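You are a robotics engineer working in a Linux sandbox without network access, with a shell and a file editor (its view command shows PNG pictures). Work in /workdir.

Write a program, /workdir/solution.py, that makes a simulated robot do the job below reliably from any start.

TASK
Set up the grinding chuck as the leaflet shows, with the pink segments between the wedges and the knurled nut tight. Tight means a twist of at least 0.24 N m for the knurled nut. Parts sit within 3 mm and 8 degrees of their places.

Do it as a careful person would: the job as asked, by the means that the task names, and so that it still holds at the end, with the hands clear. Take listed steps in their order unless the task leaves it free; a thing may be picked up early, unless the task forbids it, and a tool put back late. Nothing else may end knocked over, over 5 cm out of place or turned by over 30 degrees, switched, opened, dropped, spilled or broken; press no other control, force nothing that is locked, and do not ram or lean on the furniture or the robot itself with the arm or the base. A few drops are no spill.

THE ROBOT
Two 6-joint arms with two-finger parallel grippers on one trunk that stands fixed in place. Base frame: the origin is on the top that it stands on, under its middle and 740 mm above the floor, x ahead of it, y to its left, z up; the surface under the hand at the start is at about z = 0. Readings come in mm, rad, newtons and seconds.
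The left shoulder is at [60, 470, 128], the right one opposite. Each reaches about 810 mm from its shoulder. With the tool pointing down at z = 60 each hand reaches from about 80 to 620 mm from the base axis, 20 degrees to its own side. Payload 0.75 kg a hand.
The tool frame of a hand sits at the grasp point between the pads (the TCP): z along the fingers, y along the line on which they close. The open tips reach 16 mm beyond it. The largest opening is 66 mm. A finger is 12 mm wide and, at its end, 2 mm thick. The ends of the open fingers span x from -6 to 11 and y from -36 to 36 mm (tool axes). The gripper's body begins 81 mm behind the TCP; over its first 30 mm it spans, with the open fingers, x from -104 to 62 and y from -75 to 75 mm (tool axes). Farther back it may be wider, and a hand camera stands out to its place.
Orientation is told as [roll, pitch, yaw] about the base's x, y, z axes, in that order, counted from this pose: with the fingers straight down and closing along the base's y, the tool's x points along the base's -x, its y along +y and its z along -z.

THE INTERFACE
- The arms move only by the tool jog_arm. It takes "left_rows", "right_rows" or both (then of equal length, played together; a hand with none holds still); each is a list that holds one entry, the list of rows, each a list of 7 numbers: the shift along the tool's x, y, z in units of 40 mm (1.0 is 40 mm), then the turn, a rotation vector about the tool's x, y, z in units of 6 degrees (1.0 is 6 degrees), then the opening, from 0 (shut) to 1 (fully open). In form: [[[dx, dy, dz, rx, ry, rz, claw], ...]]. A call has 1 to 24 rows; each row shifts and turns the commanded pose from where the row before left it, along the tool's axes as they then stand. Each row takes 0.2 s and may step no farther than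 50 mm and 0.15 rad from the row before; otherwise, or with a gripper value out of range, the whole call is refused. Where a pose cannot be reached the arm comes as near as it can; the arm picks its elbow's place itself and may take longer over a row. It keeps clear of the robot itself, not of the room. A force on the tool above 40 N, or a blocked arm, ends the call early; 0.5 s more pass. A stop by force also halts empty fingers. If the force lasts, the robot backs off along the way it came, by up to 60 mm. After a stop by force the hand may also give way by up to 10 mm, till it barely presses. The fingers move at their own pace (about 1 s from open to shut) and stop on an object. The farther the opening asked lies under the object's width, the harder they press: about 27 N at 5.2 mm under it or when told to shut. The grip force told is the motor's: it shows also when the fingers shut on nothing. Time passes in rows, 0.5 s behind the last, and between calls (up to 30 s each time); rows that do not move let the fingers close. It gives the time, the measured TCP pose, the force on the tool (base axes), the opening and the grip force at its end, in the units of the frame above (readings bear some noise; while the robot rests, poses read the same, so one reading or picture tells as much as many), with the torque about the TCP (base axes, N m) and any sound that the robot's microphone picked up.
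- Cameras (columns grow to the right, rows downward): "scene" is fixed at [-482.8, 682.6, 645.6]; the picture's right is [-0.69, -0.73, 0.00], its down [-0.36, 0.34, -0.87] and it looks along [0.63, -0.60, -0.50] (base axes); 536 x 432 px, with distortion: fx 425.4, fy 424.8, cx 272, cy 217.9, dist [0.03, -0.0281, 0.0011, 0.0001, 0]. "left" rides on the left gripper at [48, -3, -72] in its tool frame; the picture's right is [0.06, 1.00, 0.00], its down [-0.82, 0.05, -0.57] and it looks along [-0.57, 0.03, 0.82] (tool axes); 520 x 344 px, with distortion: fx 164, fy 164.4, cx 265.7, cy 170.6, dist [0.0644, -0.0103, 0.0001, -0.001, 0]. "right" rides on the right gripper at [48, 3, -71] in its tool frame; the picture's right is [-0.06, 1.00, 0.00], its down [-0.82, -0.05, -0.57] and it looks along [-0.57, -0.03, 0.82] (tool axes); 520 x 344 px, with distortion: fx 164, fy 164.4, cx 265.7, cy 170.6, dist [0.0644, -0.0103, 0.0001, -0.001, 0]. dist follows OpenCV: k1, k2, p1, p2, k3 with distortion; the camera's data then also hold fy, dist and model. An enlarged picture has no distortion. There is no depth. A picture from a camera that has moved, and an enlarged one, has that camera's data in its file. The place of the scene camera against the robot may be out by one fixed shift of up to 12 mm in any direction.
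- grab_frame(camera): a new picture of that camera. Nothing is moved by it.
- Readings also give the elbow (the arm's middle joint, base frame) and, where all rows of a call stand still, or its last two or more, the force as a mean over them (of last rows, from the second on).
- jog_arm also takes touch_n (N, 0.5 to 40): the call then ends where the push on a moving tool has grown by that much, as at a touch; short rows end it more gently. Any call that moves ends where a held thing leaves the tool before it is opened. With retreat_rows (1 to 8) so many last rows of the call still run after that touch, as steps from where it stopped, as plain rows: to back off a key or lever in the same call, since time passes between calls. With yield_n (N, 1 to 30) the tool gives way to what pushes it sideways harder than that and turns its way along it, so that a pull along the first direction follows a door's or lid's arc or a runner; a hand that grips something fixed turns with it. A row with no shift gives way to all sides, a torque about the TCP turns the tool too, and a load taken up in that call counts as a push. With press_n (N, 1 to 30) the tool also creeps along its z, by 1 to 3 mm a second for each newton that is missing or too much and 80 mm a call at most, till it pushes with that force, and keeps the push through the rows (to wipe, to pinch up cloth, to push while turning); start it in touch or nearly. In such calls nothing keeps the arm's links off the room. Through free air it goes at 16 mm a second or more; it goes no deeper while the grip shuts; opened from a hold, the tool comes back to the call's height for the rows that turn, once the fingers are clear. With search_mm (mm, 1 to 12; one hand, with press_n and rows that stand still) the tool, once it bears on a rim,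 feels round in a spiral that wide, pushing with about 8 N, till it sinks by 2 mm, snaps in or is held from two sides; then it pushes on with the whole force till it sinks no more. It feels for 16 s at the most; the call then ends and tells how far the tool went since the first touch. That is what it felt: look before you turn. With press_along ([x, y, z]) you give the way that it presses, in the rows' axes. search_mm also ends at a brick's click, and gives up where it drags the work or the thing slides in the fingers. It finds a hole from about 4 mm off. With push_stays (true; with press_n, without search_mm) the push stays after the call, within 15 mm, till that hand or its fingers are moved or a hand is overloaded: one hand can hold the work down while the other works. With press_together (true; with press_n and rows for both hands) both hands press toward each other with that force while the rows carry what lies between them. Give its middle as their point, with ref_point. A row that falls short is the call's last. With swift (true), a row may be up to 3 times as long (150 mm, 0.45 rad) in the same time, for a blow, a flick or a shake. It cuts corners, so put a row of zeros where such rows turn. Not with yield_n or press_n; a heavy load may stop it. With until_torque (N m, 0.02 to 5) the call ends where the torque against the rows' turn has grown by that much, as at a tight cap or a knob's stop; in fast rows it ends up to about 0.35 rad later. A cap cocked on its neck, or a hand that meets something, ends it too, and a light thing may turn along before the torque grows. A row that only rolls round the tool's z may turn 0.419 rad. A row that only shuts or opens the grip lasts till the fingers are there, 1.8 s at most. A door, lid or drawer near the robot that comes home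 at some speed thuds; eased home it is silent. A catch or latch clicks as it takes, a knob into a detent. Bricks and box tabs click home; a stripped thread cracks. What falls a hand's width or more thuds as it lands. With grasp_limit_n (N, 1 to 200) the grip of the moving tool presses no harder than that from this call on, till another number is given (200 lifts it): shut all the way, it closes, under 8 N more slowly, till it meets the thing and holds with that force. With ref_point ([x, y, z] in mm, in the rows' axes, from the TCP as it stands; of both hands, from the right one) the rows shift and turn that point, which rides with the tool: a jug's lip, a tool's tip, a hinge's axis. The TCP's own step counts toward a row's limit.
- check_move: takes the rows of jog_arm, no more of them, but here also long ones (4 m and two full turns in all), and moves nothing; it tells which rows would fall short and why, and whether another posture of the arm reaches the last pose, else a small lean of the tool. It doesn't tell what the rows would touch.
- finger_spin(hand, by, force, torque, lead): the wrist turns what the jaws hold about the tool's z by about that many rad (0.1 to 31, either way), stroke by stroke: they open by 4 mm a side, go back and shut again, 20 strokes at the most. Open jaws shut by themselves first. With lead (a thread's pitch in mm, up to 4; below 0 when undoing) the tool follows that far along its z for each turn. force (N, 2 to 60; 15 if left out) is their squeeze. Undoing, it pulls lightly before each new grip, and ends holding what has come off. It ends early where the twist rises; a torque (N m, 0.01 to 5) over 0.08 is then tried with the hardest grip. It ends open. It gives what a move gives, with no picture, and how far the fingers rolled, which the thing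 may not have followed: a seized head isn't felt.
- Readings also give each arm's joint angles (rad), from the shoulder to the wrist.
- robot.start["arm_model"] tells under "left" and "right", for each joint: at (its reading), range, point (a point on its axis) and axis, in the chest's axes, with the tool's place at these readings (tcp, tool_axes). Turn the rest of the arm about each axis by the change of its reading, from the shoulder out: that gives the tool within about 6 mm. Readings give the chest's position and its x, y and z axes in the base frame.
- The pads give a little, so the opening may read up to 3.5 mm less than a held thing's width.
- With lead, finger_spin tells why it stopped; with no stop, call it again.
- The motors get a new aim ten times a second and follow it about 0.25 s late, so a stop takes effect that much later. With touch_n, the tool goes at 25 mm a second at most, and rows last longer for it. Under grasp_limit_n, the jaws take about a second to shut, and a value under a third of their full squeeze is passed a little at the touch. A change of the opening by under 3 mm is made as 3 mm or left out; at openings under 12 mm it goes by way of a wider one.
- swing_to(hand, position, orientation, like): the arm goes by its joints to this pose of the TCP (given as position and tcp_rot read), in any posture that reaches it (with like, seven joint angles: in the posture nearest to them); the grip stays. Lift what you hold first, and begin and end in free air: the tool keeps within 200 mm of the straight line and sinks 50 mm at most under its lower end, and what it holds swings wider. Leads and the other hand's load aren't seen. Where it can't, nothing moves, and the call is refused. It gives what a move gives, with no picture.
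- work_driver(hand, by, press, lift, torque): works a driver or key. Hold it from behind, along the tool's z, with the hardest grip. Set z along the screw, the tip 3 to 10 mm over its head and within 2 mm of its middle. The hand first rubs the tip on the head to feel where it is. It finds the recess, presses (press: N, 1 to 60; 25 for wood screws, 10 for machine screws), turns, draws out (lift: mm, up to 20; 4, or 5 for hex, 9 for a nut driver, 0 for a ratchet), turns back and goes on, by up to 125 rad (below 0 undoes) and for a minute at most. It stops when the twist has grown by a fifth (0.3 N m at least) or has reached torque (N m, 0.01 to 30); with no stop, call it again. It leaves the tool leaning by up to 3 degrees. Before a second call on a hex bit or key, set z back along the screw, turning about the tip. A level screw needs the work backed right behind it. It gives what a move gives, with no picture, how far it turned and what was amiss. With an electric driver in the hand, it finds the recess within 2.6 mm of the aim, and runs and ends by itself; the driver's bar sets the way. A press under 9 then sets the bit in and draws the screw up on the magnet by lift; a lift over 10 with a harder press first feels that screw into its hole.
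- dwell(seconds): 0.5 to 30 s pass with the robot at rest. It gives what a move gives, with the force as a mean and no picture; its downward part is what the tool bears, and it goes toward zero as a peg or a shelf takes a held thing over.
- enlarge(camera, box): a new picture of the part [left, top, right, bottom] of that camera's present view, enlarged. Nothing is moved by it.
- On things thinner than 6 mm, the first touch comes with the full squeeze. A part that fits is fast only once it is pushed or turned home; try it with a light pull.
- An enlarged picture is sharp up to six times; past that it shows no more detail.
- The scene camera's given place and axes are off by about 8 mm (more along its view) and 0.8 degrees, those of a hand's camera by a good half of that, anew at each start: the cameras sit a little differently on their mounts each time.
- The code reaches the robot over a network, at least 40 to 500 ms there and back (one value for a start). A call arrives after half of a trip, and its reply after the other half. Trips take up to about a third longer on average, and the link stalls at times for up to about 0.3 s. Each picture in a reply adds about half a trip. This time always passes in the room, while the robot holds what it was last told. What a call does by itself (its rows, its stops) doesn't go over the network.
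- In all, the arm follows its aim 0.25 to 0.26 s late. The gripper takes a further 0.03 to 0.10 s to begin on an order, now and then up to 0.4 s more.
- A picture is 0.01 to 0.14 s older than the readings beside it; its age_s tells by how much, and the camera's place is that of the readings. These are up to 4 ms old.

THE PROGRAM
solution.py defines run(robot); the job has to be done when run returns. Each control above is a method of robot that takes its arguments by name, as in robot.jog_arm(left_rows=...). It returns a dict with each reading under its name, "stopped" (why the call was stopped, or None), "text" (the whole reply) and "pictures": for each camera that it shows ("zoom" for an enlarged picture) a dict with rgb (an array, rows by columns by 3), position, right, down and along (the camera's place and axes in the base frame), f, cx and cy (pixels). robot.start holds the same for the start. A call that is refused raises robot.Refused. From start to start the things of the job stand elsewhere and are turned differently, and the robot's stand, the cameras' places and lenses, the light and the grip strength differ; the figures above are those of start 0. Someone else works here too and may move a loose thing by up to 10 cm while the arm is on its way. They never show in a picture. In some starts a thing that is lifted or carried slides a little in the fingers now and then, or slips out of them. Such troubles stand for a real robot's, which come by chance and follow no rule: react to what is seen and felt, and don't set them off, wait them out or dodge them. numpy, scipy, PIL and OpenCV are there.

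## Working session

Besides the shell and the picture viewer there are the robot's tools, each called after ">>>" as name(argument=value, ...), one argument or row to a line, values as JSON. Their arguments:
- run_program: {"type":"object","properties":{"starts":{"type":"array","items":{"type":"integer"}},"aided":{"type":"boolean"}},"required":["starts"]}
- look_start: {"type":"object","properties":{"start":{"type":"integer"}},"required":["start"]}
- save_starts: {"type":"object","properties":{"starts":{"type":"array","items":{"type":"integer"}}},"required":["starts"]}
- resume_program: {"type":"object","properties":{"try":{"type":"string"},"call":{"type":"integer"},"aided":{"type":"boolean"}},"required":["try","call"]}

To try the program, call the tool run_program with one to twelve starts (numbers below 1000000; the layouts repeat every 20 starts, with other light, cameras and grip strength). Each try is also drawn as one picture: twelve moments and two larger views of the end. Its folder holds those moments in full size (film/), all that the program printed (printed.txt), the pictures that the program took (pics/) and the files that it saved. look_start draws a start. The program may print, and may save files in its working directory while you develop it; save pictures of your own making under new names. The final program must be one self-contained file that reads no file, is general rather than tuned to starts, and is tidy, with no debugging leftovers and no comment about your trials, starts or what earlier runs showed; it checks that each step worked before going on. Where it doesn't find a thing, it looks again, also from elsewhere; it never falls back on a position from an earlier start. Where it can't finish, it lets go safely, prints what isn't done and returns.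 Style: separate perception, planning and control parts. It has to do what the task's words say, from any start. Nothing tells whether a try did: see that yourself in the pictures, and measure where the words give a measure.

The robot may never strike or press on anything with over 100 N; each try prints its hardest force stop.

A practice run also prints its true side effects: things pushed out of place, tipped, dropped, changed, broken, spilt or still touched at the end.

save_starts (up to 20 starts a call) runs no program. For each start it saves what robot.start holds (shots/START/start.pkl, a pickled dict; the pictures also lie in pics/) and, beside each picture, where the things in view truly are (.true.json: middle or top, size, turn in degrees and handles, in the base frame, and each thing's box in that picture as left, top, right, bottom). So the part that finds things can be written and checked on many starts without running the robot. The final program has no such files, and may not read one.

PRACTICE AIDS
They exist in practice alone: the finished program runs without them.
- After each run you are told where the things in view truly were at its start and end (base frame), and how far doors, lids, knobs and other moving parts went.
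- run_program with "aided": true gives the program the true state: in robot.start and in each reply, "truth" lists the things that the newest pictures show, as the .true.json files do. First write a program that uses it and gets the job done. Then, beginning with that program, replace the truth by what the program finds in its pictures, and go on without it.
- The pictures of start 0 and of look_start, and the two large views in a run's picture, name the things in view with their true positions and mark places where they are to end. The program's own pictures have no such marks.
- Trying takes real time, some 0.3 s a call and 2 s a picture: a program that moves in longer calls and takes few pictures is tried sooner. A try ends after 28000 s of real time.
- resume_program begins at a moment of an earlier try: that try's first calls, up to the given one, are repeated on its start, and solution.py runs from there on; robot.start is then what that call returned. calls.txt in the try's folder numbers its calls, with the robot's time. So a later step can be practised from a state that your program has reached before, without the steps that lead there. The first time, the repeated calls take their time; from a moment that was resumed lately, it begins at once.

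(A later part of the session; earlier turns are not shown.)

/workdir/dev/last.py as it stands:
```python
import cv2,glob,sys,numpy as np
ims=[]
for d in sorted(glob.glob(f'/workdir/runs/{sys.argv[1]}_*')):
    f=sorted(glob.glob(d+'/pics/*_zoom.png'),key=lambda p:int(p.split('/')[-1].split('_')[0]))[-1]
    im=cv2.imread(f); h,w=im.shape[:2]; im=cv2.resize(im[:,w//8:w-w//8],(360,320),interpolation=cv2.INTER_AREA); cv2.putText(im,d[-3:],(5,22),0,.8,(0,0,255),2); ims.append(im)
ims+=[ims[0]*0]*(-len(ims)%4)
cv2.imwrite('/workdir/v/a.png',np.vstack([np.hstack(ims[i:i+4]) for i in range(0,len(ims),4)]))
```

>>> run_program(
  starts=[60210,60231,60252,60273,60294,60315,60336,60357,60378,60399],
)

```text
start 60210: the program ran to its end; ended at 1161 s after 805 calls; force stops 0; side effects: none; picture: runs/056_start60210/film.png
truly, at the start (base frame, mm): steel wedge middle [46.0, -115.0, 11.0], turned 137.0 degrees; grinding segment middle [51.0, 91.0, 32.0], turned -179.0 degrees; steel wedge middle [53.0, -202.0, 11.0], turned 139.0 degrees; grinding segment middle [0.0, 148.0, 32.0], turned -2.0 degrees; steel wedge middle [-2.0, -229.0, 11.0], turned -80.0 degrees; grinding segment middle [48.0, 236.0, 32.0], turned -17.0 degrees; steel wedge middle [204.0, -218.0, 11.0], turned 22.0 degrees; grinding segment middle [101.0, 80.0, 32.0], turned -16.0 degrees; steel wedge middle [67.0, -267.0, 11.0], turned 86.0 degrees; grinding segment middle [159.0, 94.0, 32.0], turned -7.0 degrees; steel wedge middle [228.0, -381.0, 11.0], turned -13.0 degrees; grinding segment middle [-4.0, 222.0, 32.0], turned 18.0 degrees; star clamp middle [203.0, 232.0, 8.0], turned -81.0 degrees; thick washer middle [221.0, -164.0, 4.0], turned -99.0 degrees; knurled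 nut middle [172.0, -278.0, 8.0], turned -83.0 degrees; leaflet middle [369.0, -131.0, 133.0], turned -87.0 degrees
truly, at the end (base frame, mm): steel wedge middle [113.0, -80.0, 25.0], turned -150.0 degrees; grinding segment middle [135.0, -102.0, 46.0], turned -120.0 degrees; steel wedge middle [113.0, -20.0, 25.0], turned 149.0 degrees; grinding segment middle [136.0, 3.0, 46.0], turned 120.0 degrees; steel wedge middle [217.0, -80.0, 25.0], turned -30.0 degrees; grinding segment middle [196.0, 2.0, 46.0], turned 60.0 degrees; steel wedge middle [217.0, -20.0, 25.0], turned 30.0 degrees; grinding segment middle [195.0, -103.0, 46.0], turned -60.0 degrees; steel wedge middle [166.0, 10.0, 25.0], turned 90.0 degrees; grinding segment middle [106.0, -50.0, 46.0], turned 180.0 degrees; steel wedge middle [165.0, -110.0, 25.0], turned -90.0 degrees; grinding segment middle [225.0, -51.0, 46.0], turned 0.0 degrees; star clamp middle [165.0, -50.0, 44.0], turned -91.0 degrees; thick washer middle [166.0, -50.0, 56.0], turned -104.0 degrees; knurled nut middle [165.0, -50.0, 67.0], turned 16.0 degrees; leaflet middle [369.0, -131.0, 133.0], turned -87.0 degrees

start 60231: the program ran to its end; ended at 1425 s after 907 calls; force stops 0; side effects: none; picture: runs/056_start60231/film.png
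truly, at the start (base frame, mm): steel wedge middle [27.0, -133.0, 11.0], turned 3.0 degrees; grinding segment middle [23.0, 87.0, 32.0], turned -20.0 degrees; steel wedge middle [7.0, -245.0, 11.0], turned 142.0 degrees; grinding segment middle [176.0, 186.0, 32.0], turned -66.0 degrees; steel wedge middle [-12.0, -160.0, 11.0], turned 8.0 degrees; grinding segment middle [41.0, 343.0, 32.0], turned -24.0 degrees; steel wedge middle [77.0, -153.0, 11.0], turned 22.0 degrees; grinding segment middle [97.0, 174.0, 32.0], turned -4.0 degrees; steel wedge middle [260.0, -235.0, 11.0], turned -40.0 degrees; grinding segment middle [35.0, 174.0, 32.0], turned 5.0 degrees; steel wedge middle [99.0, -238.0, 11.0], turned 12.0 degrees; grinding segment middle [14.0, 261.0, 32.0], turned 40.0 degrees; star clamp middle [257.0, 308.0, 8.0], turned -14.0 degrees; thick washer middle [155.0, 136.0, 4.0], turned 113.0 degrees; knurled nut middle [208.0, -200.0, 8.0], turned 12.0 degrees
truly, at the end (base frame, mm): steel wedge middle [217.0, 30.0, 25.0], turned 30.0 degrees; grinding segment middle [225.0, -1.0, 46.0], turned 0.0 degrees; steel wedge middle [113.0, -30.0, 25.0], turned -150.0 degrees; grinding segment middle [105.0, 0.0, 46.0], turned -180.0 degrees; steel wedge middle [165.0, 60.0, 25.0], turned 89.0 degrees; grinding segment middle [194.0, 51.0, 46.0], turned 60.0 degrees; steel wedge middle [113.0, 29.0, 25.0], turned 149.0 degrees; grinding segment middle [135.0, 51.0, 46.0], turned 120.0 degrees; steel wedge middle [217.0, -30.0, 25.0], turned -31.0 degrees; grinding segment middle [134.0, -52.0, 46.0], turned -120.0 degrees; steel wedge middle [165.0, -60.0, 25.0], turned -90.0 degrees; grinding segment middle [194.0, -51.0, 46.0], turned -60.0 degrees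; star clamp middle [165.0, 1.0, 44.0], turned -90.0 degrees; knurled nut middle [165.0, 0.0, 67.0], turned 114.0 degrees; chuck body middle [165.0, 0.0, 34.0], turned -90.0 degrees; leaflet middle [394.0, 0.0, 133.0], turned -90.0 degrees
Trying again: the steel wedge is not where it was.
Trying again: the right arm stopped in row 5 (right hand): the held thing left the tool.

start 60252: the program ran to its end; ended at 966 s after 717 calls; force stops 0; side effects: none; picture: runs/056_start60252/film.png
truly, at the start (base frame, mm): steel wedge middle [175.0, -148.0, 11.0], turned -44.0 degrees; grinding segment middle [8.0, 149.0, 32.0], turned -4.0 degrees; steel wedge middle [33.0, -190.0, 11.0], turned 21.0 degrees; grinding segment middle [25.0, 244.0, 32.0], turned 4.0 degrees; steel wedge middle [55.0, -321.0, 11.0], turned -17.0 degrees; grinding segment middle [9.0, 333.0, 32.0], turned 10.0 degrees; steel wedge middle [168.0, -205.0, 11.0], turned 21.0 degrees; grinding segment middle [167.0, 145.0, 32.0], turned -6.0 degrees; steel wedge middle [234.0, -263.0, 11.0], turned -8.0 degrees; grinding segment middle [81.0, 200.0, 32.0], turned 42.0 degrees; steel wedge middle [228.0, -316.0, 11.0], turned 8.0 degrees; grinding segment middle [170.0, 230.0, 32.0], turned 104.0 degrees; star clamp middle [245.0, 367.0, 8.0], turned 128.0 degrees; thick washer middle [79.0, -238.0, 4.0], turned 165.0 degrees; knurled nut middle [218.0, -211.0, 8.0], turned 170.0 degrees; leaflet middle [373.0, -105.0, 133.0], turned -87.0 degrees
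truly, at the end (base frame, mm): steel wedge middle [217.0, 30.0, 25.0], turned 30.0 degrees; grinding segment middle [135.0, 51.0, 46.0], turned 120.0 degrees; steel wedge middle [165.0, 60.0, 25.0], turned 90.0 degrees; grinding segment middle [195.0, 52.0, 46.0], turned 60.0 degrees; steel wedge middle [217.0, -30.0, 25.0], turned -30.0 degrees; grinding segment middle [224.0, -1.0, 46.0], turned 0.0 degrees; steel wedge middle [113.0, -30.0, 25.0], turned -150.0 degrees; grinding segment middle [135.0, -51.0, 46.0], turned -120.0 degrees; steel wedge middle [165.0, -60.0, 25.0], turned -90.0 degrees; grinding segment middle [195.0, -51.0, 46.0], turned -59.0 degrees; steel wedge middle [113.0, 30.0, 25.0], turned 150.0 degrees; grinding segment middle [105.0, 0.0, 46.0], turned 180.0 degrees; star clamp middle [165.0, 0.0, 44.0], turned 90.0 degrees; thick washer middle [164.0, 0.0, 56.0], turned 163.0 degrees; knurled nut middle [165.0, 0.0, 67.0], turned -85.0 degrees; leaflet middle [373.0, -105.0, 133.0], turned -87.0 degrees

start 60273: the program ran to its end; ended at 1062 s after 725 calls; force stops 0; side effects: none; picture: runs/056_start60273/film.png
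truly, at the start (base frame, mm): steel wedge middle [17.0, -103.0, 11.0], turned 1.0 degrees; grinding segment middle [150.0, 240.0, 32.0], turned -1.0 degrees; steel wedge middle [205.0, -204.0, 11.0], turned 0.0 degrees; grinding segment middle [149.0, 173.0, 32.0], turned -32.0 degrees; steel wedge middle [24.0, -237.0, 11.0], turned 25.0 degrees; grinding segment middle [-1.0, 202.0, 32.0], turned 93.0 degrees; steel wedge middle [104.0, -140.0, 11.0], turned -105.0 degrees; grinding segment middle [208.0, 184.0, 32.0], turned -3.0 degrees; steel wedge middle [194.0, -263.0, 11.0], turned -15.0 degrees; grinding segment middle [103.0, 260.0, 32.0], turned 13.0 degrees; steel wedge middle [144.0, -251.0, 11.0], turned 49.0 degrees; grinding segment middle [5.0, 301.0, 32.0], turned -58.0 degrees; star clamp middle [316.0, 330.0, 8.0], turned 75.0 degrees; thick washer middle [269.0, -271.0, 4.0], turned 65.0 degrees; knurled nut middle [228.0, -148.0, 8.0], turned -64.0 degrees
truly, at the end (base frame, mm): steel wedge middle [217.0, -31.0, 25.0], turned -30.0 degrees; grinding segment middle [225.0, -1.0, 46.0], turned 0.0 degrees; steel wedge middle [217.0, 29.0, 25.0], turned 30.0 degrees; grinding segment middle [195.0, 52.0, 46.0], turned 60.0 degrees; steel wedge middle [165.0, 60.0, 25.0], turned 90.0 degrees; grinding segment middle [105.0, 0.0, 46.0], turned 180.0 degrees; steel wedge middle [114.0, 30.0, 25.0], turned 150.0 degrees; grinding segment middle [135.0, -52.0, 46.0], turned -120.0 degrees; steel wedge middle [165.0, -60.0, 25.0], turned -90.0 degrees; grinding segment middle [195.0, -52.0, 46.0], turned -60.0 degrees; steel wedge middle [113.0, -30.0, 25.0], turned -149.0 degrees; grinding segment middle [135.0, 52.0, 46.0], turned 120.0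 degrees; star clamp middle [165.0, -1.0, 44.0], turned 30.0 degrees; knurled nut middle [165.0, 0.0, 67.0], turned 23.0 degrees; leaflet middle [379.0, 0.0, 133.0], turned -93.0 degrees; chuck body middle [165.0, 0.0, 34.0], turned -90.0 degrees

start 60294: the program ran to its end; ended at 1104 s after 754 calls; force stops 0; side effects: none; picture: runs/056_start60294/film.png
truly, at the start (base frame, mm): steel wedge middle [22.0, -106.0, 11.0], turned 27.0 degrees; steel wedge middle [172.0, -209.0, 11.0], turned -1.0 degrees; grinding segment middle [20.0, 244.0, 32.0], turned 12.0 degrees; steel wedge middle [58.0, -254.0, 11.0], turned 19.0 degrees; grinding segment middle [155.0, 237.0, 32.0], turned 5.0 degrees; steel wedge middle [112.0, -124.0, 11.0], turned -125.0 degrees; grinding segment middle [206.0, 182.0, 32.0], turned -109.0 degrees; steel wedge middle [168.0, -124.0, 11.0], turned -28.0 degrees; grinding segment middle [25.0, 179.0, 32.0], turned -24.0 degrees; steel wedge middle [130.0, -297.0, 11.0], turned -19.0 degrees; grinding segment middle [158.0, 332.0, 32.0], turned -8.0 degrees; star clamp middle [270.0, 332.0, 8.0], turned 113.0 degrees; thick washer middle [276.0, -318.0, 4.0], turned -20.0 degrees; knurled nut middle [228.0, -242.0, 8.0], turned -75.0 degrees
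truly, at the end (base frame, mm): steel wedge middle [217.0, -30.0, 25.0], turned -30.0 degrees; grinding segment middle [225.0, -1.0, 46.0], turned -1.0 degrees; steel wedge middle [165.0, -60.0, 25.0], turned -90.0 degrees; grinding segment middle [134.0, -52.0, 46.0], turned -120.0 degrees; steel wedge middle [165.0, 60.0, 25.0], turned 90.0 degrees; grinding segment middle [196.0, 51.0, 46.0], turned 60.0 degrees; steel wedge middle [113.0, 30.0, 25.0], turned 150.0 degrees; grinding segment middle [105.0, 0.0, 46.0], turned -180.0 degrees; steel wedge middle [113.0, -30.0, 25.0], turned -150.0 degrees; grinding segment middle [135.0, 51.0, 46.0], turned 120.0 degrees; steel wedge middle [217.0, 30.0, 25.0], turned 31.0 degrees; grinding segment middle [195.0, -52.0, 46.0], turned -60.0 degrees; star clamp middle [165.0, 0.0, 44.0], turned 30.0 degrees; knurled nut middle [165.0, 0.0, 67.0], turned 29.0 degrees; leaflet middle [385.0, -12.0, 133.0], turned -94.0 degrees; chuck body middle [165.0, 0.0, 34.0], turned -90.0 degrees

start 60315: the program ran to its end; ended at 987 s after 737 calls; force stops 0; side effects: none; picture: runs/056_start60315/film.png
truly, at the start (base frame, mm): steel wedge middle [164.0, -112.0, 11.0], turned 137.0 degrees; grinding segment middle [5.0, 159.0, 32.0], turned -8.0 degrees; steel wedge middle [67.0, -179.0, 11.0], turned 30.0 degrees; grinding segment middle [0.0, 96.0, 32.0], turned 3.0 degrees; steel wedge middle [10.0, -260.0, 11.0], turned 33.0 degrees; grinding segment middle [-9.0, 317.0, 32.0], turned 4.0 degrees; steel wedge middle [107.0, -126.0, 11.0], turned 13.0 degrees; grinding segment middle [145.0, 214.0, 32.0], turned -4.0 degrees; steel wedge middle [240.0, -193.0, 11.0], turned 27.0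 degrees; grinding segment middle [138.0, 148.0, 32.0], turned 31.0 degrees; steel wedge middle [170.0, -183.0, 11.0], turned -32.0 degrees; grinding segment middle [83.0, 238.0, 32.0], turned 40.0 degrees; star clamp middle [236.0, 293.0, 8.0], turned 92.0 degrees; thick washer middle [41.0, -68.0, 4.0], turned -14.0 degrees; knurled nut middle [264.0, -290.0, 8.0], turned -62.0 degrees; leaflet middle [384.0, -20.0, 133.0], turned -92.0 degrees
truly, at the end (base frame, mm): steel wedge middle [113.0, 30.0, 25.0], turned 150.0 degrees; grinding segment middle [136.0, 51.0, 46.0], turned 120.0 degrees; steel wedge middle [165.0, -60.0, 25.0], turned -90.0 degrees; grinding segment middle [225.0, -1.0, 46.0], turned 0.0 degrees; steel wedge middle [165.0, 60.0, 25.0], turned 90.0 degrees; grinding segment middle [194.0, -52.0, 46.0], turned -60.0 degrees; steel wedge middle [217.0, -30.0, 25.0], turned -30.0 degrees; grinding segment middle [135.0, -52.0, 46.0], turned -120.0 degrees; steel wedge middle [217.0, 30.0, 25.0], turned 31.0 degrees; grinding segment middle [196.0, 52.0, 46.0], turned 60.0 degrees; steel wedge middle [113.0, -30.0, 25.0], turned -150.0 degrees; grinding segment middle [105.0, 0.0, 46.0], turned -180.0 degrees; star clamp middle [165.0, 1.0, 44.0], turned 30.0 degrees; knurled nut middle [165.0, 0.0, 67.0], turned 99.0 degrees; leaflet middle [384.0, -20.0, 133.0], turned -92.0 degrees; chuck body middle [165.0, 0.0, 34.0], turned -90.0 degrees
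Trying again: the steel wedge is not where it was.

start 60336: the program ran to its end; ended at 1525 s after 907 calls; force stops 0; side effects: none; picture: runs/056_start60336/film.png
truly, at the start (base frame, mm): steel wedge middle [21.0, -192.0, 11.0], turned 19.0 degrees; grinding segment middle [136.0, 237.0, 32.0], turned 10.0 degrees; steel wedge middle [188.0, -199.0, 11.0], turned -18.0 degrees; grinding segment middle [-4.0, 159.0, 32.0], turned -40.0 degrees; steel wedge middle [86.0, -267.0, 11.0], turned 15.0 degrees; grinding segment middle [10.0, 225.0, 32.0], turned 12.0 degrees; steel wedge middle [185.0, -133.0, 11.0], turned 34.0 degrees; grinding segment middle [194.0, 199.0, 32.0], turned -112.0 degrees; steel wedge middle [119.0, -196.0, 11.0], turned 18.0 degrees; grinding segment middle [135.0, 153.0, 32.0], turned -8.0 degrees; steel wedge middle [74.0, -205.0, 11.0], turned 161.0 degrees; grinding segment middle [60.0, 311.0, 32.0], turned 21.0 degrees; star clamp middle [246.0, 369.0, 8.0], turned -59.0 degrees; thick washer middle [195.0, -321.0, 4.0], turned -59.0 degrees; knurled nut middle [181.0, -269.0, 8.0], turned -80.0 degrees; leaflet middle [390.0, -71.0, 133.0], turned -88.0 degrees
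truly, at the end (base frame, mm): steel wedge middle [217.0, -30.0, 25.0], turned -29.0 degrees; grinding segment middle [135.0, -52.0, 46.0], turned -120.0 degrees; steel wedge middle [113.0, -30.0, 25.0], turned -150.0 degrees; grinding segment middle [225.0, 0.0, 46.0], turned 0.0 degrees; steel wedge middle [165.0, -60.0, 25.0], turned -90.0 degrees; grinding segment middle [195.0, -52.0, 46.0], turned -60.0 degrees; steel wedge middle [113.0, 30.0, 25.0], turned 150.0 degrees; grinding segment middle [106.0, 0.0, 46.0], turned 180.0 degrees; steel wedge middle [165.0, 60.0, 25.0], turned 90.0 degrees; grinding segment middle [195.0, 52.0, 46.0], turned 60.0 degrees; steel wedge middle [217.0, 30.0, 25.0], turned 30.0 degrees; grinding segment middle [135.0, 53.0, 46.0], turned 120.0 degrees; star clamp middle [165.0, 1.0, 44.0], turned -90.0 degrees; thick washer middle [164.0, 0.0, 56.0], turned -62.0 degrees; knurled nut middle [165.0, 0.0, 67.0], turned 27.0 degrees; leaflet middle [390.0, -71.0, 133.0], turned -88.0 degrees
Trying again: the right arm stopped in row 5 (right hand): the held thing left the tool.
Trying again: the steel wedge is not where it was.
Trying again: the right arm stopped in row 5 (right hand): the held thing left the tool.
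Trying again: the steel wedge is not where it was.
Trying again: the left arm stopped in row 11 (left hand): the held thing left the tool.

start 60357: the program ran to its end; ended at 1001 s after 748 calls; force stops 0; side effects: none; picture: runs/056_start60357/film.png
truly, at the start (base frame, mm): steel wedge middle [52.0, -82.0, 11.0], turned -37.0 degrees; grinding segment middle [14.0, 82.0, 32.0], turned -10.0 degrees; steel wedge middle [189.0, -259.0, 11.0], turned -25.0 degrees; grinding segment middle [24.0, 172.0, 32.0], turned 21.0 degrees; steel wedge middle [45.0, -297.0, 11.0], turned -178.0 degrees; grinding segment middle [35.0, 254.0, 32.0], turned -25.0 degrees; steel wedge middle [220.0, -141.0, 11.0], turned -78.0 degrees; grinding segment middle [97.0, 124.0, 32.0], turned -23.0 degrees; steel wedge middle [80.0, -211.0, 11.0], turned -11.0 degrees; grinding segment middle [98.0, 200.0, 32.0], turned 3.0 degrees; steel wedge middle [33.0, -207.0, 11.0], turned -5.0 degrees; grinding segment middle [23.0, 328.0, 32.0], turned -8.0 degrees; star clamp middle [201.0, 213.0, 8.0], turned -92.0 degrees; thick washer middle [310.0, -286.0, 4.0], turned -127.0 degrees; knurled nut middle [245.0, -260.0, 8.0], turned -86.0 degrees; leaflet middle [390.0, 18.0, 133.0], turned -89.0 degrees
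truly, at the end (base frame, mm): steel wedge middle [217.0, 29.0, 25.0], turned 31.0 degrees; grinding segment middle [225.0, -1.0, 46.0], turned 0.0 degrees; steel wedge middle [165.0, 59.0, 25.0], turned 91.0 degrees; grinding segment middle [106.0, -1.0, 46.0], turned -180.0 degrees; steel wedge middle [113.0, 29.0, 25.0], turned 150.0 degrees; grinding segment middle [195.0, 50.0, 46.0], turned 60.0 degrees; steel wedge middle [113.0, -31.0, 25.0], turned -151.0 degrees; grinding segment middle [135.0, -53.0, 46.0], turned -120.0 degrees; steel wedge middle [165.0, -60.0, 25.0], turned -90.0 degrees; grinding segment middle [136.0, 50.0, 46.0], turned 120.0 degrees; steel wedge middle [217.0, -31.0, 25.0], turned -29.0 degrees; grinding segment middle [195.0, -52.0, 46.0], turned -60.0 degrees; star clamp middle [165.0, -1.0, 44.0], turned -90.0 degrees; knurled nut middle [165.0, -1.0, 67.0], turned 26.0 degrees; leaflet middle [390.0, 18.0, 133.0], turned -89.0 degrees; chuck body middle [165.0, -1.0, 34.0], turned -90.0 degrees
Trying again: the right arm stopped in row 1 (right hand): the held thing left the tool.

start 60378: the program ran to its end; ended at 971 s after 739 calls; force stops 0; side effects: none; picture: runs/056_start60378/film.png
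truly, at the start (base frame, mm): steel wedge middle [37.0, -118.0, 11.0], turned 26.0 degrees; grinding segment middle [14.0, 114.0, 32.0], turned -109.0 degrees; steel wedge middle [44.0, -232.0, 11.0], turned 14.0 degrees; grinding segment middle [44.0, 180.0, 32.0], turned -25.0 degrees; steel wedge middle [3.0, -204.0, 11.0], turned 1.0 degrees; grinding segment middle [-9.0, 195.0, 32.0], turned -27.0 degrees; steel wedge middle [177.0, -169.0, 11.0], turned 19.0 degrees; grinding segment middle [143.0, 130.0, 32.0], turned 3.0 degrees; steel wedge middle [229.0, -150.0, 11.0], turned -125.0 degrees; grinding segment middle [204.0, 134.0, 32.0], turned -18.0 degrees; steel wedge middle [143.0, -310.0, 11.0], turned -60.0 degrees; grinding segment middle [1.0, 259.0, 32.0], turned -21.0 degrees; star clamp middle [198.0, 247.0, 8.0], turned 0.0 degrees; thick washer middle [205.0, -246.0, 4.0], turned 168.0 degrees; knurled nut middle [262.0, -242.0, 8.0], turned -69.0 degrees; leaflet middle [387.0, 30.0, 133.0], turned -88.0 degrees
truly, at the end (base frame, mm): steel wedge middle [216.0, -30.0, 25.0], turned -30.0 degrees; grinding segment middle [105.0, 1.0, 46.0], turned 180.0 degrees; steel wedge middle [165.0, -60.0, 25.0], turned -90.0 degrees; grinding segment middle [194.0, 52.0, 46.0], turned 60.0 degrees; steel wedge middle [113.0, -30.0, 25.0], turned -150.0 degrees; grinding segment middle [195.0, -52.0, 46.0], turned -60.0 degrees; steel wedge middle [113.0, 30.0, 25.0], turned 150.0 degrees; grinding segment middle [135.0, 53.0, 46.0], turned 120.0 degrees; steel wedge middle [217.0, 30.0, 25.0], turned 30.0 degrees; grinding segment middle [224.0, -1.0, 46.0], turned -1.0 degrees; steel wedge middle [165.0, 60.0, 25.0], turned 90.0 degrees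; grinding segment middle [135.0, -52.0, 46.0], turned -120.0 degrees; star clamp middle [165.0, 1.0, 44.0], turned -30.0 degrees; thick washer middle [165.0, 0.0, 56.0], turned 163.0 degrees; knurled nut middle [165.0, 0.0, 67.0], turned 38.0 degrees; leaflet middle [387.0, 30.0, 133.0], turned -88.0 degrees
Trying again: the steel wedge is not where it was.

start 60399: the program ran to its end; ended at 1022 s after 743 calls; force stops 0; side effects: none; picture: runs/056_start60399/film.png
truly, at the start (base frame, mm): steel wedge middle [47.0, -170.0, 11.0], turned -43.0 degrees; grinding segment middle [148.0, 143.0, 32.0], turned -11.0 degrees; steel wedge middle [-13.0, -125.0, 11.0], turned 7.0 degrees; grinding segment middle [-3.0, 241.0, 32.0], turned -37.0 degrees; steel wedge middle [-2.0, -293.0, 11.0], turned 39.0 degrees; grinding segment middle [27.0, 314.0, 32.0], turned -12.0 degrees; steel wedge middle [47.0, -108.0, 11.0], turned 26.0 degrees; grinding segment middle [-4.0, 90.0, 32.0], turned -27.0 degrees; steel wedge middle [181.0, -260.0, 11.0], turned 144.0 degrees; grinding segment middle [95.0, 191.0, 32.0], turned 14.0 degrees; steel wedge middle [201.0, -331.0, 11.0], turned -4.0 degrees; grinding segment middle [159.0, 223.0, 32.0], turned 2.0 degrees; star clamp middle [226.0, 365.0, 8.0], turned 79.0 degrees; thick washer middle [187.0, -203.0, 4.0], turned 145.0 degrees; knurled nut middle [198.0, -136.0, 8.0], turned -146.0 degrees
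truly, at the end (base frame, mm): steel wedge middle [113.0, 30.0, 25.0], turned 150.0 degrees; grinding segment middle [105.0, -1.0, 46.0], turned -180.0 degrees; steel wedge middle [217.0, -31.0, 25.0], turned -30.0 degrees; grinding segment middle [195.0, -52.0, 46.0], turned -59.0 degrees; steel wedge middle [165.0, -60.0, 25.0], turned -90.0 degrees; grinding segment middle [134.0, -52.0, 46.0], turned -120.0 degrees; steel wedge middle [217.0, 30.0, 25.0], turned 30.0 degrees; grinding segment middle [225.0, -2.0, 46.0], turned 0.0 degrees; steel wedge middle [113.0, -30.0, 25.0], turned -149.0 degrees; grinding segment middle [136.0, 51.0, 46.0], turned 119.0 degrees; steel wedge middle [165.0, 59.0, 25.0], turned 90.0 degrees; grinding segment middle [195.0, 50.0, 46.0], turned 59.0 degrees; star clamp middle [165.0, -1.0, 44.0], turned 30.0 degrees; knurled nut middle [165.0, 0.0, 67.0], turned -40.0 degrees; leaflet middle [377.0, -21.0, 133.0], turned -89.0 degrees; chuck body middle [165.0, 0.0, 34.0], turned -90.0 degrees
Trying again: the star clamp is not where it was.
```

```bash
cd /workdir && ls runs/055_start60189/pics | wc -l; grep -n "enlarge" runs/055_start60189/calls.txt | tail -75 | awk '{printf "%s(%s) ", $1, $2}'; echo; cat dev/montp.py; ls runs/055_start60189/pics | tail -5
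```

```text
546
546:546(910.9) 550:550(916.1) 551:551(916.8) 559:559(928.5) 560:560(929.1) 564:564(935.0) 565:565(935.6) 567:567(939.7) 570:570(948.2) 571:571(948.7) 574:574(952.7) 580:580(961.3) 583:583(970.4) 584:584(971.0) 588:588(977.0) 589:589(977.6) 600:600(995.5) 601:601(996.1) 605:605(1002.3) 606:606(1002.9) 612:612(1022.2) 613:613(1022.8) 620:620(1036.8) 621:621(1037.3) 624:624(1047.2) 627:627(1055.4) 628:628(1056.0) 635:635(1070.7) 636:636(1071.3) 639:639(1081.1) 642:642(1089.4) 643:643(1090.0) 650:650(1103.9) 651:651(1104.5) 655:655(1116.7) 656:656(1117.3) 659:659(1121.0) 667:667(1131.8) 671:671(1145.3) 672:672(1145.9) 679:679(1156.1) 680:680(1156.7) 686:686(1165.2) 687:687(1165.8) 691:691(1172.2) 692:692(1172.8) 695:695(1179.0) 696:696(1179.6) 699:699(1183.5) 705:705(1192.3) 708:708(1201.2) 709:709(1201.8) 715:715(1210.4) 716:716(1211.1) 718:718(1213.4) 719:719(1214.0) 727:727(1225.7) 728:728(1226.3) 734:734(1235.2) 735:735(1235.8) 738:738(1243.3) 739:739(1244.0) 743:743(1250.1) 744:744(1250.7) 749:749(1263.4) 751:751(1265.5) 755:755(1270.6) 762:762(1287.2) 769:769(1303.3) 775:775(1317.4) 782:782(1333.5) 804:804(1364.7) 806:806(1366.8) 810:810(1371.8) 830:830(1401.4) 
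import cv2,glob,sys,numpy as np
d,a,b=sys.argv[1],int(sys.argv[2]),int(sys.argv[3]); w=int(sys.argv[4]) if len(sys.argv)>4 else 420
fs=[(int(f.split('/')[-1].split('_')[0]),f) for f in glob.glob(f'/workdir/runs/{d}/pics/*_zoom.png')]; ims=[]
for n,f in sorted(fs):
    if a<=n<=b:
        im=cv2.resize(cv2.imread(f),(w,w*2//3),interpolation=cv2.INTER_AREA); cv2.putText(im,str(n),(5,20),0,.7,(0,0,255),2); ims.append(im)
c=max(1,1700//w); ims=ims[:c*6]; ims+=[ims[0]*0]*(-len(ims)%c)
cv2.imwrite('/workdir/v/a.png',np.vstack([np.hstack(ims[i:i+c]) for i in range(0,len(ims),c)]))
865_zoom.png
869_zoom.json
869_zoom.png
889_zoom.json
889_zoom.png
```

```bash
cd /workdir && ls runs/055_start60189/pics/*_zoom.png | sed 's/.*\///; s/_zoom.png//' | sort -n | tail -70 | tr '\n' ' '; python3 dev/montp.py 055_start60189 615 730 280
```

```text
616 617 619 622 623 626 632 635 636 641 642 653 654 658 659 665 667 674 675 678 681 682 689 690 694 697 698 705 706 710 711 714 722 727 728 735 736 742 743 747 748 751 752 755 761 765 766 772 773 775 776 784 785 791 792 795 796 800 801 807 809 813 820 827 833 841 863 865 869 889 
```

View /workdir/v/a.png

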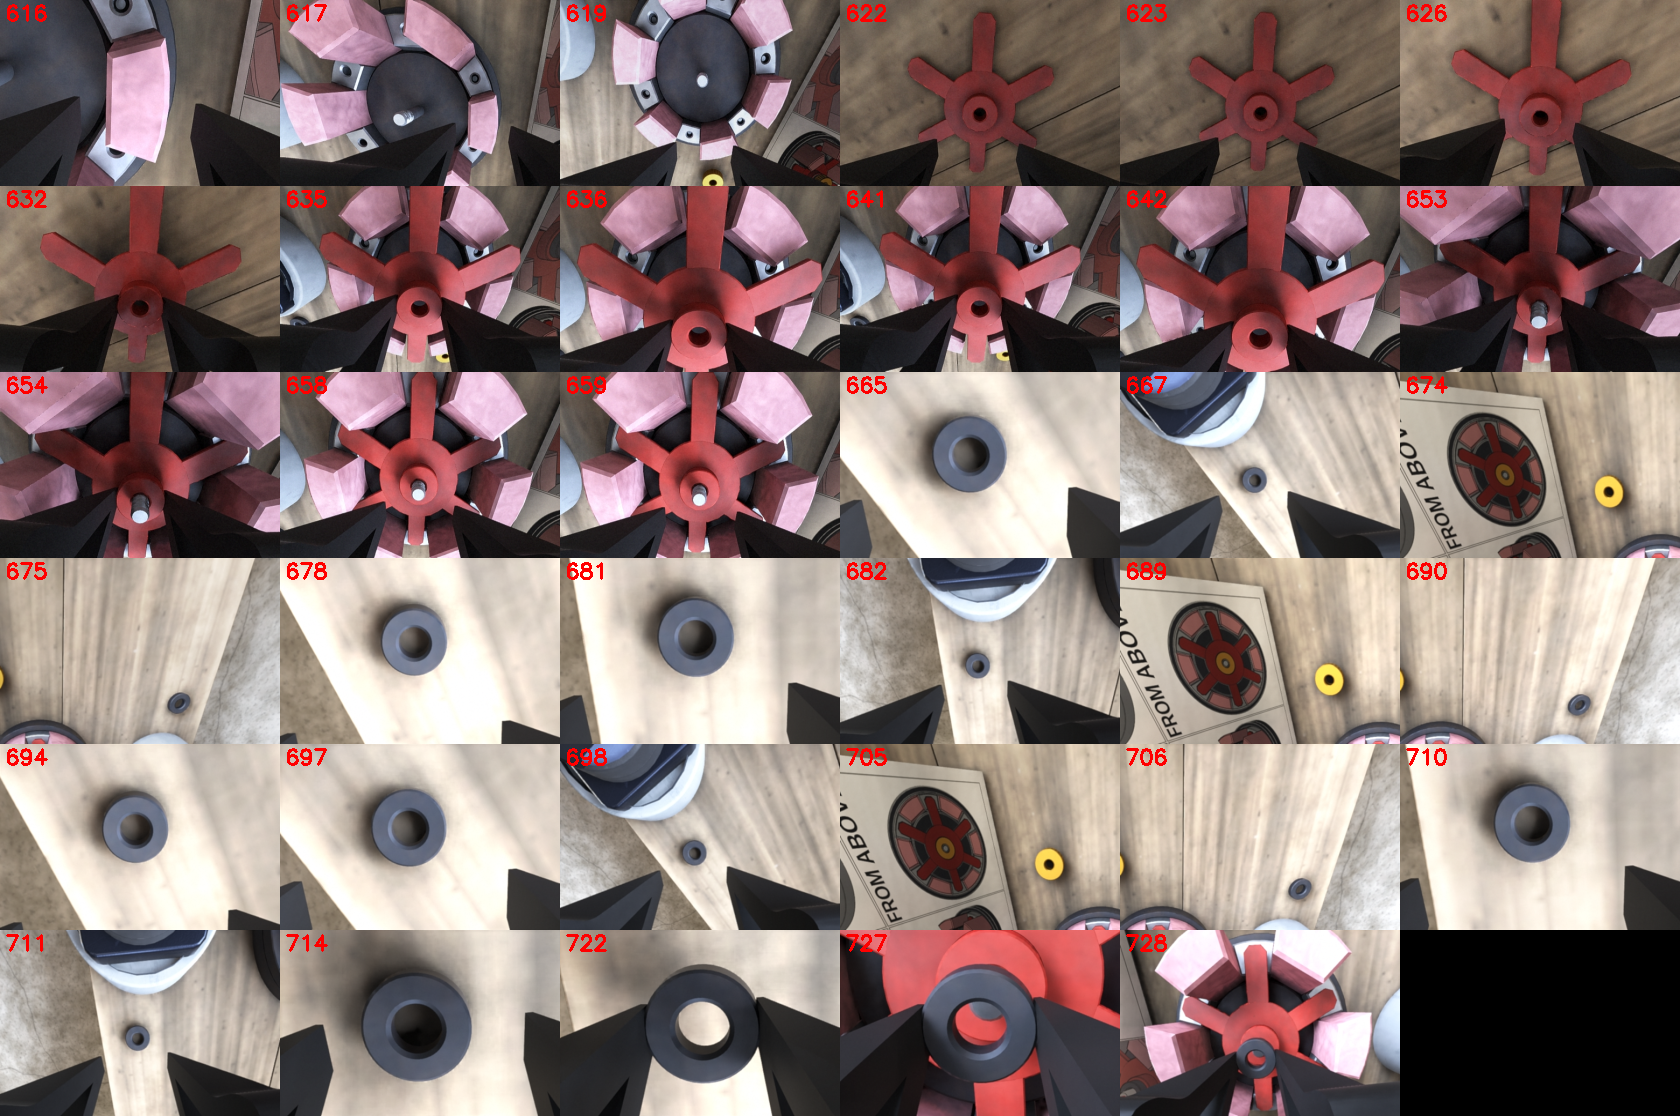

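```bash
cd /workdir && cat dev/stub.py; cat dev/tr.py; cat dev/rec.py; sed -n 352,430p solution.py
```

```text
import sys; sys.path.insert(0,'/workdir/dev')
import tr
def run(robot): tr.run(robot)
"""Trace harness: runs sol.run with its methods wrapped."""
import sol, rec, time, traceback, os, shutil
from sol import *
np.set_printoptions(precision=1,suppress=True,linewidth=220)
D=lambda T:untwist(T)*[1,1,1,57.3,57.3,57.3]
def instrument(r,path='trace.txt',dump=True):
    log=open(path,'w'); last={}
    num=lambda:(len(r.log)-1 if isinstance(r,rec.Recorder) else r.i)+getattr(r,'__dict__').get('offset',0)
    P=lambda *a:print(num(),*a,file=log,flush=True)
    def wrap(cls,name,after=None,before=None):
        old=getattr(cls,name)
        def f(self,*a,**k):
            if before: before(self,*a)
            try: out=old(self,*a,**k)
            except Trouble as e:
                if not getattr(e,'told',0): e.told=1; P('TROUBLE in',name,':',e,'score',round(last['f'].score,2) if 'f' in last else '')
                raise
            if after: after(self,out,*a)
            return out
        setattr(cls,name,f)
    oldfit=sol.fit
    def fit(*a,**k): last['f']=oldfit(*a,**k); return last['f']
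    sol.fit=fit
    for n in('best_fit','fit_loose_part','refit'):
        def mk(old):
            def g(*a,**k): last['f']=old(*a,**k); return last['f']
            return g
        setattr(sol,n,mk(getattr(sol,n)))
    S=lambda:round(last['f'].score,2)
    inv_=lambda w:' '.join(f'{p.kind.name.split()[1][:3]}({p.middle[0]:.0f},{p.middle[1]:.0f})' for p in w.loose())
    def begin(h):
        P('==',h.kind.name,h.arm.side,'seat',h.seat,'tilt',round(lean_of(h.start@h.grasp.hand)),round(lean_of(h.goal@h.grasp.hand)),'width',h.grasp.width,'from',h.part.middle,'up',round(h.start[2,2],2),'t',round(r.now))
        if dump: rec.dump(h,f'state_{num()}.pkl')
    wrap(Handler,'carry_out',before=begin)
    wrap(Shover,'carry_out',before=lambda h:P('== SHOVE',h.shove.part.kind.name,h.arm.side,h.shove.part.middle,apply(h.shove.start,UP*TIP),apply(h.shove.end,UP*TIP),round(lean_of(h.shove.start)),'press',h.shove.press,round(h.shove.cost)))
    wrap(Handler,'see_part',lambda h,o,s,T:P(' part',S(),D(inv(T)@o)))
    wrap(Handler,'see_held',lambda h,o,s:P(' held',S(),D(h.grasp.hand@h.held),h.arm.gap))
    wrap(Lookout,'see_chuck',lambda l,o,s,T:last.update(c=(S(),D(inv(l.world.chuck)@o))))
    wrap(Handler,'aim',lambda h,o:P(' aim',D(inv(o@h.held)@h.arm.hand@h.held),'chuck',*last.get('c',())))
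    wrap(Handler,'lower',lambda h,o,T,x:P(' lower',round(h.arm.miss(T,h.held[:3,3])[1],1),r.reply[h.arm.side+'_contact_force']))
    def seat_before(l,shot,chuck,kind,seat): last.pop('f',None)
    wrap(Lookout,'check_seat',lambda l,o,shot,chuck,kind,seat:P(' seat',kind.name.split()[1],seat,o,*((S(),round(last['f'].support),D(inv(chuck@kind.seats[seat])@last['f'].pose)) if 'f' in last else ('hidden',))),seat_before)
    wrap(Lookout,'follow_chuck',lambda l,o,f:last.pop('insp',0) and P(' inspect',round(f.score,2),D(o)))
    wrap(Lookout,'inspect',before=lambda l,*a:last.update(insp=1))
    wrap(Tightener,'regrip',lambda h,o:P(' regrip',S(),round(h.nut[2,3]-NUT.seats[0][2,3],2),'hand z',round(h.arm.hand[2,3]-h.nut[2,3]-h.GRASP.hand[2,3],1)))
    wrap(Tightener,'strain',lambda h,o:P(' tighten',round(o,3),round(h.arm.wrist,2),round(apart(h.arm.hand,h.nut),1),r.reply[h.arm.side+'_grasp_force']))
    wrap(Tightener,'tighten')
    wrap(Tightener,'run_down',before=lambda h:(P('== run_down t',round(r.now)),dump and rec.dump(h,f'state_{num()}.pkl')))
    wrap(Handler,'recover',before=lambda h:P(' recover',h.arm.gap,h.held is not None))
    for n in('pick','insert','check_seat','stand_on_table','let_go','carry'): wrap(Handler,n)
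    wrap(Arm,'settle',lambda a,o,T,*x:o or P(' unsettled',np.array(a.miss(T))))
    wrap(Arm,'jog',lambda a,o,rows:o and P(' STOP',o[:75],r.reply[a.side+'_contact_force'],a.hand[:3,3]))
    wrap(Lookout,'prepare',lambda l,o:P('chuck',D(l.world.chuck),'leaflet',D(l.world.leaflet),len(l.world.parts),inv_(l.world)))
    first=[]
    def bef(l,s,*x):
        last['inv']=inv_(l.world); last['L']=l; first.append(s)
        if len(first)==8 and dump:
            parts=l.world.parts; l.world.parts=[]; rec.dump((l,first),'survey.pkl'); l.world.parts=parts
        del first[9:]
    def aft(l,o,s,*x):
        a,b=set(last['inv'].split()),set(inv_(l.world).split())
        if a!=b: P(' take_in','-',*(a-b),'+',*(b-a))
    wrap(Lookout,'take_in',aft,bef)
    wrap(Lookout,'search',before=lambda l,n:l.world.missing() and P(' search',[k.name for k in l.world.missing()]))
    wrap(Lookout,'travel')
    pp=lambda p:f'{p.kind.name.split()[1]} {p.middle} lean {180-lean_of(p.pose):.0f} low {apply(p.pose,p.kind.solid.corners)[:,2].min():.1f} flat {p.kind.lies_flat(p.pose)}'
    def ex_b(l,arm,part):
        P(' examine',pp(part)); last['old']=list(l.world.parts)
        if dump: rec.dump((l,arm,part),f'exam_{num()}.pkl')
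    def ex_a(l,o,arm,part):
        new=[p for p in l.world.parts if p not in last['old']]
        T=min([t for t in r.truth or [] if t['name'].split()[-1]==part.kind.name.split()[-1]],key=lambda t:np.linalg.norm(t['centre']-part.middle),default={})
        P('  ->',*map(pp,new),S(),'TRUTH',T.get('centre'),T.get('tilt'))
    wrap(Lookout,'examine',ex_a,ex_b)
    return P,last
class Enough(BaseException): pass
def run(robot,job=None,extra=None,limit=1500):
    r=rec.Recorder(robot); P,last=instrument(r); extra and extra(r,P); shutil.copy(sol.__file__,'sol_used.txt'); t=time.process_time()
    shoot=Arm.shoot
    def limited(a,*b):
        if len(r.log)>limit: raise Enough()
        return shoot(a,*b)
    Arm.shoot=limited
    try: (job or sol.run)(r)
    except Enough: print('cut off by harness')
    except Exception: print(traceback.format_exc()[-1500:]); P(traceback.format_exc())
    finally: P('end t',round(r.now),'cpu',round(time.process_time()-t)); r.save(); 'L' in last and rec.dump(last['L'],'state_end.pkl')

def drops(share=0.3,most=5,kinds=None,span=(65,135)):
    """Practice only: lets go of a carried part at some place on its way."""
    def extra(r,P):
        rng=np.random.default_rng(int(r.start['pictures']['left']['rgb'].sum())); old=Handler.carry; n=[0]
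        def carry(h,height):
            if h.seat is not None and n[0]<most and rng.random()<share and (kinds is None or h.kind in kinds):
                n[0]+=1; arm=h.arm; here=arm.hand@h.held; c=h.world.chuck[:2,3]
                d=here[:2,3]-c; L=np.linalg.norm(d); at=c+d/L*min(L,rng.uniform(*span))
                if rng.random()<0.3 and h.world.loose(): o=min(h.world.loose(),key=lambda p:apart(p.pose,here)); at=o.middle[:2]+rng.uniform(-25,25,2)
                low=apply(here,h.kind.solid.corners)[:,2].min(); z=rng.uniform(15,35)+(78 if h.world.seated(SEGMENT) or np.linalg.norm(at-c)<45+h.kind.radius/2 else 36)
                goal=pose([*(at-here[:2,3]),z-low])@arm.hand
                try: h.lookout.travel(arm,goal,apply(h.held,h.kind.solid.points[::4]))
                except Blocked: return old(h,height)
                P('DROP',h.kind.name,at-c,round(z)); arm.grip(arm.gap+8); arm.grip(0)
                raise Trouble('dropped on purpose')
            return old(h,height)
        Handler.carry=carry
    return extra

def funnel(most=3):
    """Practice only: lets go of carried parts between the post and the chuck."""
    def extra(r,P):
        rng=np.random.default_rng(int(r.start['pictures']['left']['rgb'].sum())); old=Handler.carry; n={}
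        def carry(h,height):
            w=h.world; late=len(w.free_seats(h.kind))<=3
            if h.seat is not None and h.kind in(WEDGE,SEGMENT,WASHER) and late and n.get(h.kind,0)<{WEDGE:1,SEGMENT:2,WASHER:1}[h.kind] and rng.random()<0.7:
                arm=h.arm; here=arm.hand@h.held; low=apply(here,h.kind.solid.corners)[:,2].min()
                for _ in range(12):
                    at=np.array([rng.uniform(55,85),arm.sign*rng.uniform(15,75)]); z=rng.uniform(40,90)
                    goal=pose([*(at-here[:2,3]),z-low])@arm.hand; load=apply(h.held,h.kind.solid.points[::4])
                    q=arm.calibration.joints(goal)
                    if not arm.chain.allows(q) or w.room(arm,q,np.vstack([hand_balls(arm.gap),np.c_[load,load[:,0]*0]]))<3: continue
                    try: h.lookout.travel(arm,goal,load)
                    except Blocked: continue
                    n[h.kind]=n.get(h.kind,0)+1
                    P('DROP',h.kind.name,at,round(z)); arm.grip(arm.gap+8); arm.grip(0)
                    raise Trouble('dropped on purpose')
            return old(h,height)
        Handler.carry=carry
    return extra
"""Recording proxy and replay for development."""
import pickle, cv2, numpy as np, time
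def pack(r):
    r=dict(r)
    if r.get('pictures'): r['pictures']={k:dict(p,rgb=cv2.imencode('.webp',p['rgb'],[cv2.IMWRITE_WEBP_QUALITY,101])[1] if LOSSLESS=='webp' else cv2.imencode('.png',p['rgb'],[cv2.IMWRITE_PNG_COMPRESSION,1])[1]) for k,p in r['pictures'].items()}
    return r
LOSSLESS='png'
def unpack(r):
    r=dict(r)
    if r.get('pictures'): r['pictures']={k:dict(p,rgb=cv2.imdecode(p['rgb'],cv2.IMREAD_COLOR)) for k,p in r['pictures'].items()}
    return r
class Recorder:
    def __init__(s,robot):
        s._r=robot; s.start=robot.start; s.Refused=robot.Refused; s.log=[('start',{},pack(robot.start))]; s.notes=[]; s.truth=robot.start.get('truth'); s.now=0
    def note(s,kind,**d): s.notes.append(dict(d,kind=kind,call=len(s.log)-1))
    def __getattr__(s,name):
        f=getattr(s._r,name)
        def call(**k):
            try: r=f(**k)
            except s.Refused as e: s.log.append((name,k,str(e))); raise
            s.log.append((name,k,pack(r))); s.truth=r.get('truth',s.truth); s.now=r.get('time_s',s.now); s.reply=r; return r
        return call
    def save(s): pickle.dump((s.log,s.notes),open('log.pkl','wb'))
class Diverged(BaseException): pass
class Replay:
    class Refused(Exception): pass
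    def __init__(s,path,strict=True):
        s.log,s.old=pickle.load(open(path,'rb')); s.start=unpack(s.log[0][2]); s.i=0; s.notes=[]; s.strict=strict; s.now=0; s.truth=None
    def note(s,kind,**d): s.notes.append(dict(d,kind=kind,call=s.i))
    def __getattr__(s,name):
        def call(**k):
            s.i+=1
            if s.i>=len(s.log) or s.log[s.i][0]!=name: raise Diverged(f'call {s.i}: {name}')
            r=s.log[s.i][2]
            if isinstance(r,str): raise s.Refused(r)
            s.now=r.get('time_s',s.now); s.reply=r; s.truth=r.get('truth',s.truth)
            return unpack(r)
        return call
def _shared():
    import sol
    d={f'k{i}':k for i,k in enumerate(sol.KINDS)}
    for i,k in enumerate(sol.KINDS):
        d[f's{i}']=k.solid
    return d
def dump(obj,path):
    S={id(v):k for k,v in _shared().items()}
    class P(pickle.Pickler):
        def persistent_id(s,o): return 'robot' if isinstance(o,(Recorder,Replay)) else S.get(id(o))
    with open(path,'wb') as f: P(f).dump(obj)
def undump(path,robot):
    S=dict(_shared(),robot=robot)
    class U(pickle.Unpickler):
        def persistent_load(s,k): return S[k]
    return U(open(path,'rb')).load()
def slim():
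    import sol
    sol.Picture.__getstate__=lambda s:dict(rgb=cv2.imencode('.png',s.rgb)[1],f=s.f[0],fy=s.f[1],cx=s.centre[0]+.5,cy=s.centre[1]+.5)
    sol.Picture.__setstate__=lambda s,d:s.__init__(dict(d,rgb=cv2.imdecode(d['rgb'],1))) if 'cx' in d else s.__dict__.update(d)
slim()
        slope *= 2.5 * np.sqrt(blur * blur + 0.6) * self.holds(grid, 1)
        a, b, c = slope[:, :-2], slope[:, 1:-1], slope[:, 2:]
        peaks = np.where((b > a) & (b >= c) & (a > 0) & (c > 0) & (np.abs(steps[1:-1]) <= reach), b, 0)
        best = np.argsort(-peaks, 1)[:, :5]
        a, b, c, peaks = (np.take_along_axis(x, best, 1) for x in (a, b, c, peaks))
        return across, steps[1:-1][best] + (peaks > 0) * 0.5 * (a - c) / np.minimum(a - 2 * b + c, -1e-9), peaks


class Shot:
    """The pictures that a hand's camera took from one place, sharpest first."""

    def __init__(self, pictures, joints, gap, calibration):
        self.pictures = sorted(pictures, key=lambda p: -p.f[0])
        self.joints, self.gap, self.calibration = joints, gap, calibration
        self.fingers = finger_triangles(gap)
        self.update()

    def update(self):
        self.hand = self.calibration.hand(self.joints)
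        self.camera = self.hand @ self.calibration.mount

    def on_plane(self, picture, pixel, height):
        """The point of the level plane at this height that a pixel shows."""
        ray = self.camera[:3, :3] @ np.r_[(pixel - picture.centre) / picture.f, 1]
        return self.camera[:3, 3] + ray * (height - self.camera[2, 3]) / min(ray[2], -0.05)

    def sees(self, points):
        """Which of these points of the room lie in a picture and not behind the fingers."""
        local = apply(inv(self.camera), points)
        inside = np.any([p.holds(p.project(local), 3) for p in self.pictures], 0) & (local[:, 2] > 10)
        inside[inside] = ~hidden(local[inside], apply(inv(self.calibration.mount), self.fingers))
        return inside


def hidden(points, triangles, slack=2.0):
    """Which points lie behind a triangle; all in the camera's frame."""
    if not len(triangles) or not len(points):
        return np.zeros(len(points), bool)
    a, b, c = triangles.swapaxes(0, 1)
    dual = np.stack([np.cross(b, c), np.cross(c, a), np.cross(a, b)])
    volume = (dual[0] * a).sum(1)
    front = volume < -1e-6
    dual = (dual[:, front] / volume[front, None]).astype(np.float32)
    nearer = (points * (1 - slack / np.linalg.norm(points, axis=1))[:, None]).astype(np.float32)
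    u, v, w = (nearer @ d.T for d in dual)
    return ((u >= 0) & (v >= 0) & (w >= 0) & (u + v + w > 1)).any(1)


def visible_points(shot, shape, T, blockers):
    to_camera = inv(shot.camera)
    chosen = shape.facing((inv(T) @ shot.camera)[:3, 3])
    if not len(shape.triangles):
        return chosen
    chosen = chosen[shot.sees(apply(T, shape.points[chosen]))]
    triangles = apply(to_camera, np.vstack([apply(T, shape.triangles), blockers]))
    return chosen[~hidden(apply(to_camera @ T, shape.points[chosen]), triangles)]


class Match:
    """The edges in one picture that may belong to some points of a shape; scale is their doubt in rad."""

    def __init__(self, shot, picture, shape, chosen, T, scale):
        self.picture, self.to_camera, self.points = picture, inv(shot.camera), shape.points[chosen]
        local = apply(self.to_camera @ T, self.points)
        pixels = picture.project(local)
        along = picture.project(apply(self.to_camera @ T, self.points + 0.1 * shape.tangent[chosen])) - pixels
        self.sigma = max(0.7, scale * picture.f[0])
        self.across, offsets, strength = picture.edges_across(
            pixels, unit(along), max(3, 3.5 * scale * picture.f[0]), max(0.8, 0.35 * scale * picture.f[0]))
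        self.places = (pixels * self.across).sum(1)[:, None] + offsets
        self.trust = strength ** 2 / (strength ** 2 + 0.06 ** 2) * np.sqrt(strength / (strength + 0.1))
        foreshortening = np.linalg.norm(along, axis=1) * local[:, 2] / (0.1 * picture.f[0])
        self.weight = shape.weight[chosen] * np.minimum(1, 1.3 * foreshortening)

    def equations(self, T):
        """Normal equations for a small move of the shape in its own frame, and how well it agrees now."""
        T = self.to_camera @ T
        local = apply(T, self.points)
        misses = self.places - (self.picture.project(local) * self.across).sum(1)[:, None]
```

```bash
cd /workdir && python3 dev/last.py 056; cp v/a.png v/b.png; cp dev/stub.py solution.py; ls -d runs/055_start60189/*
```

```text
runs/055_start60189/calls.txt
runs/055_start60189/film
runs/055_start60189/film.png
runs/055_start60189/pics
runs/055_start60189/printed.txt
runs/055_start60189/solution.py
```

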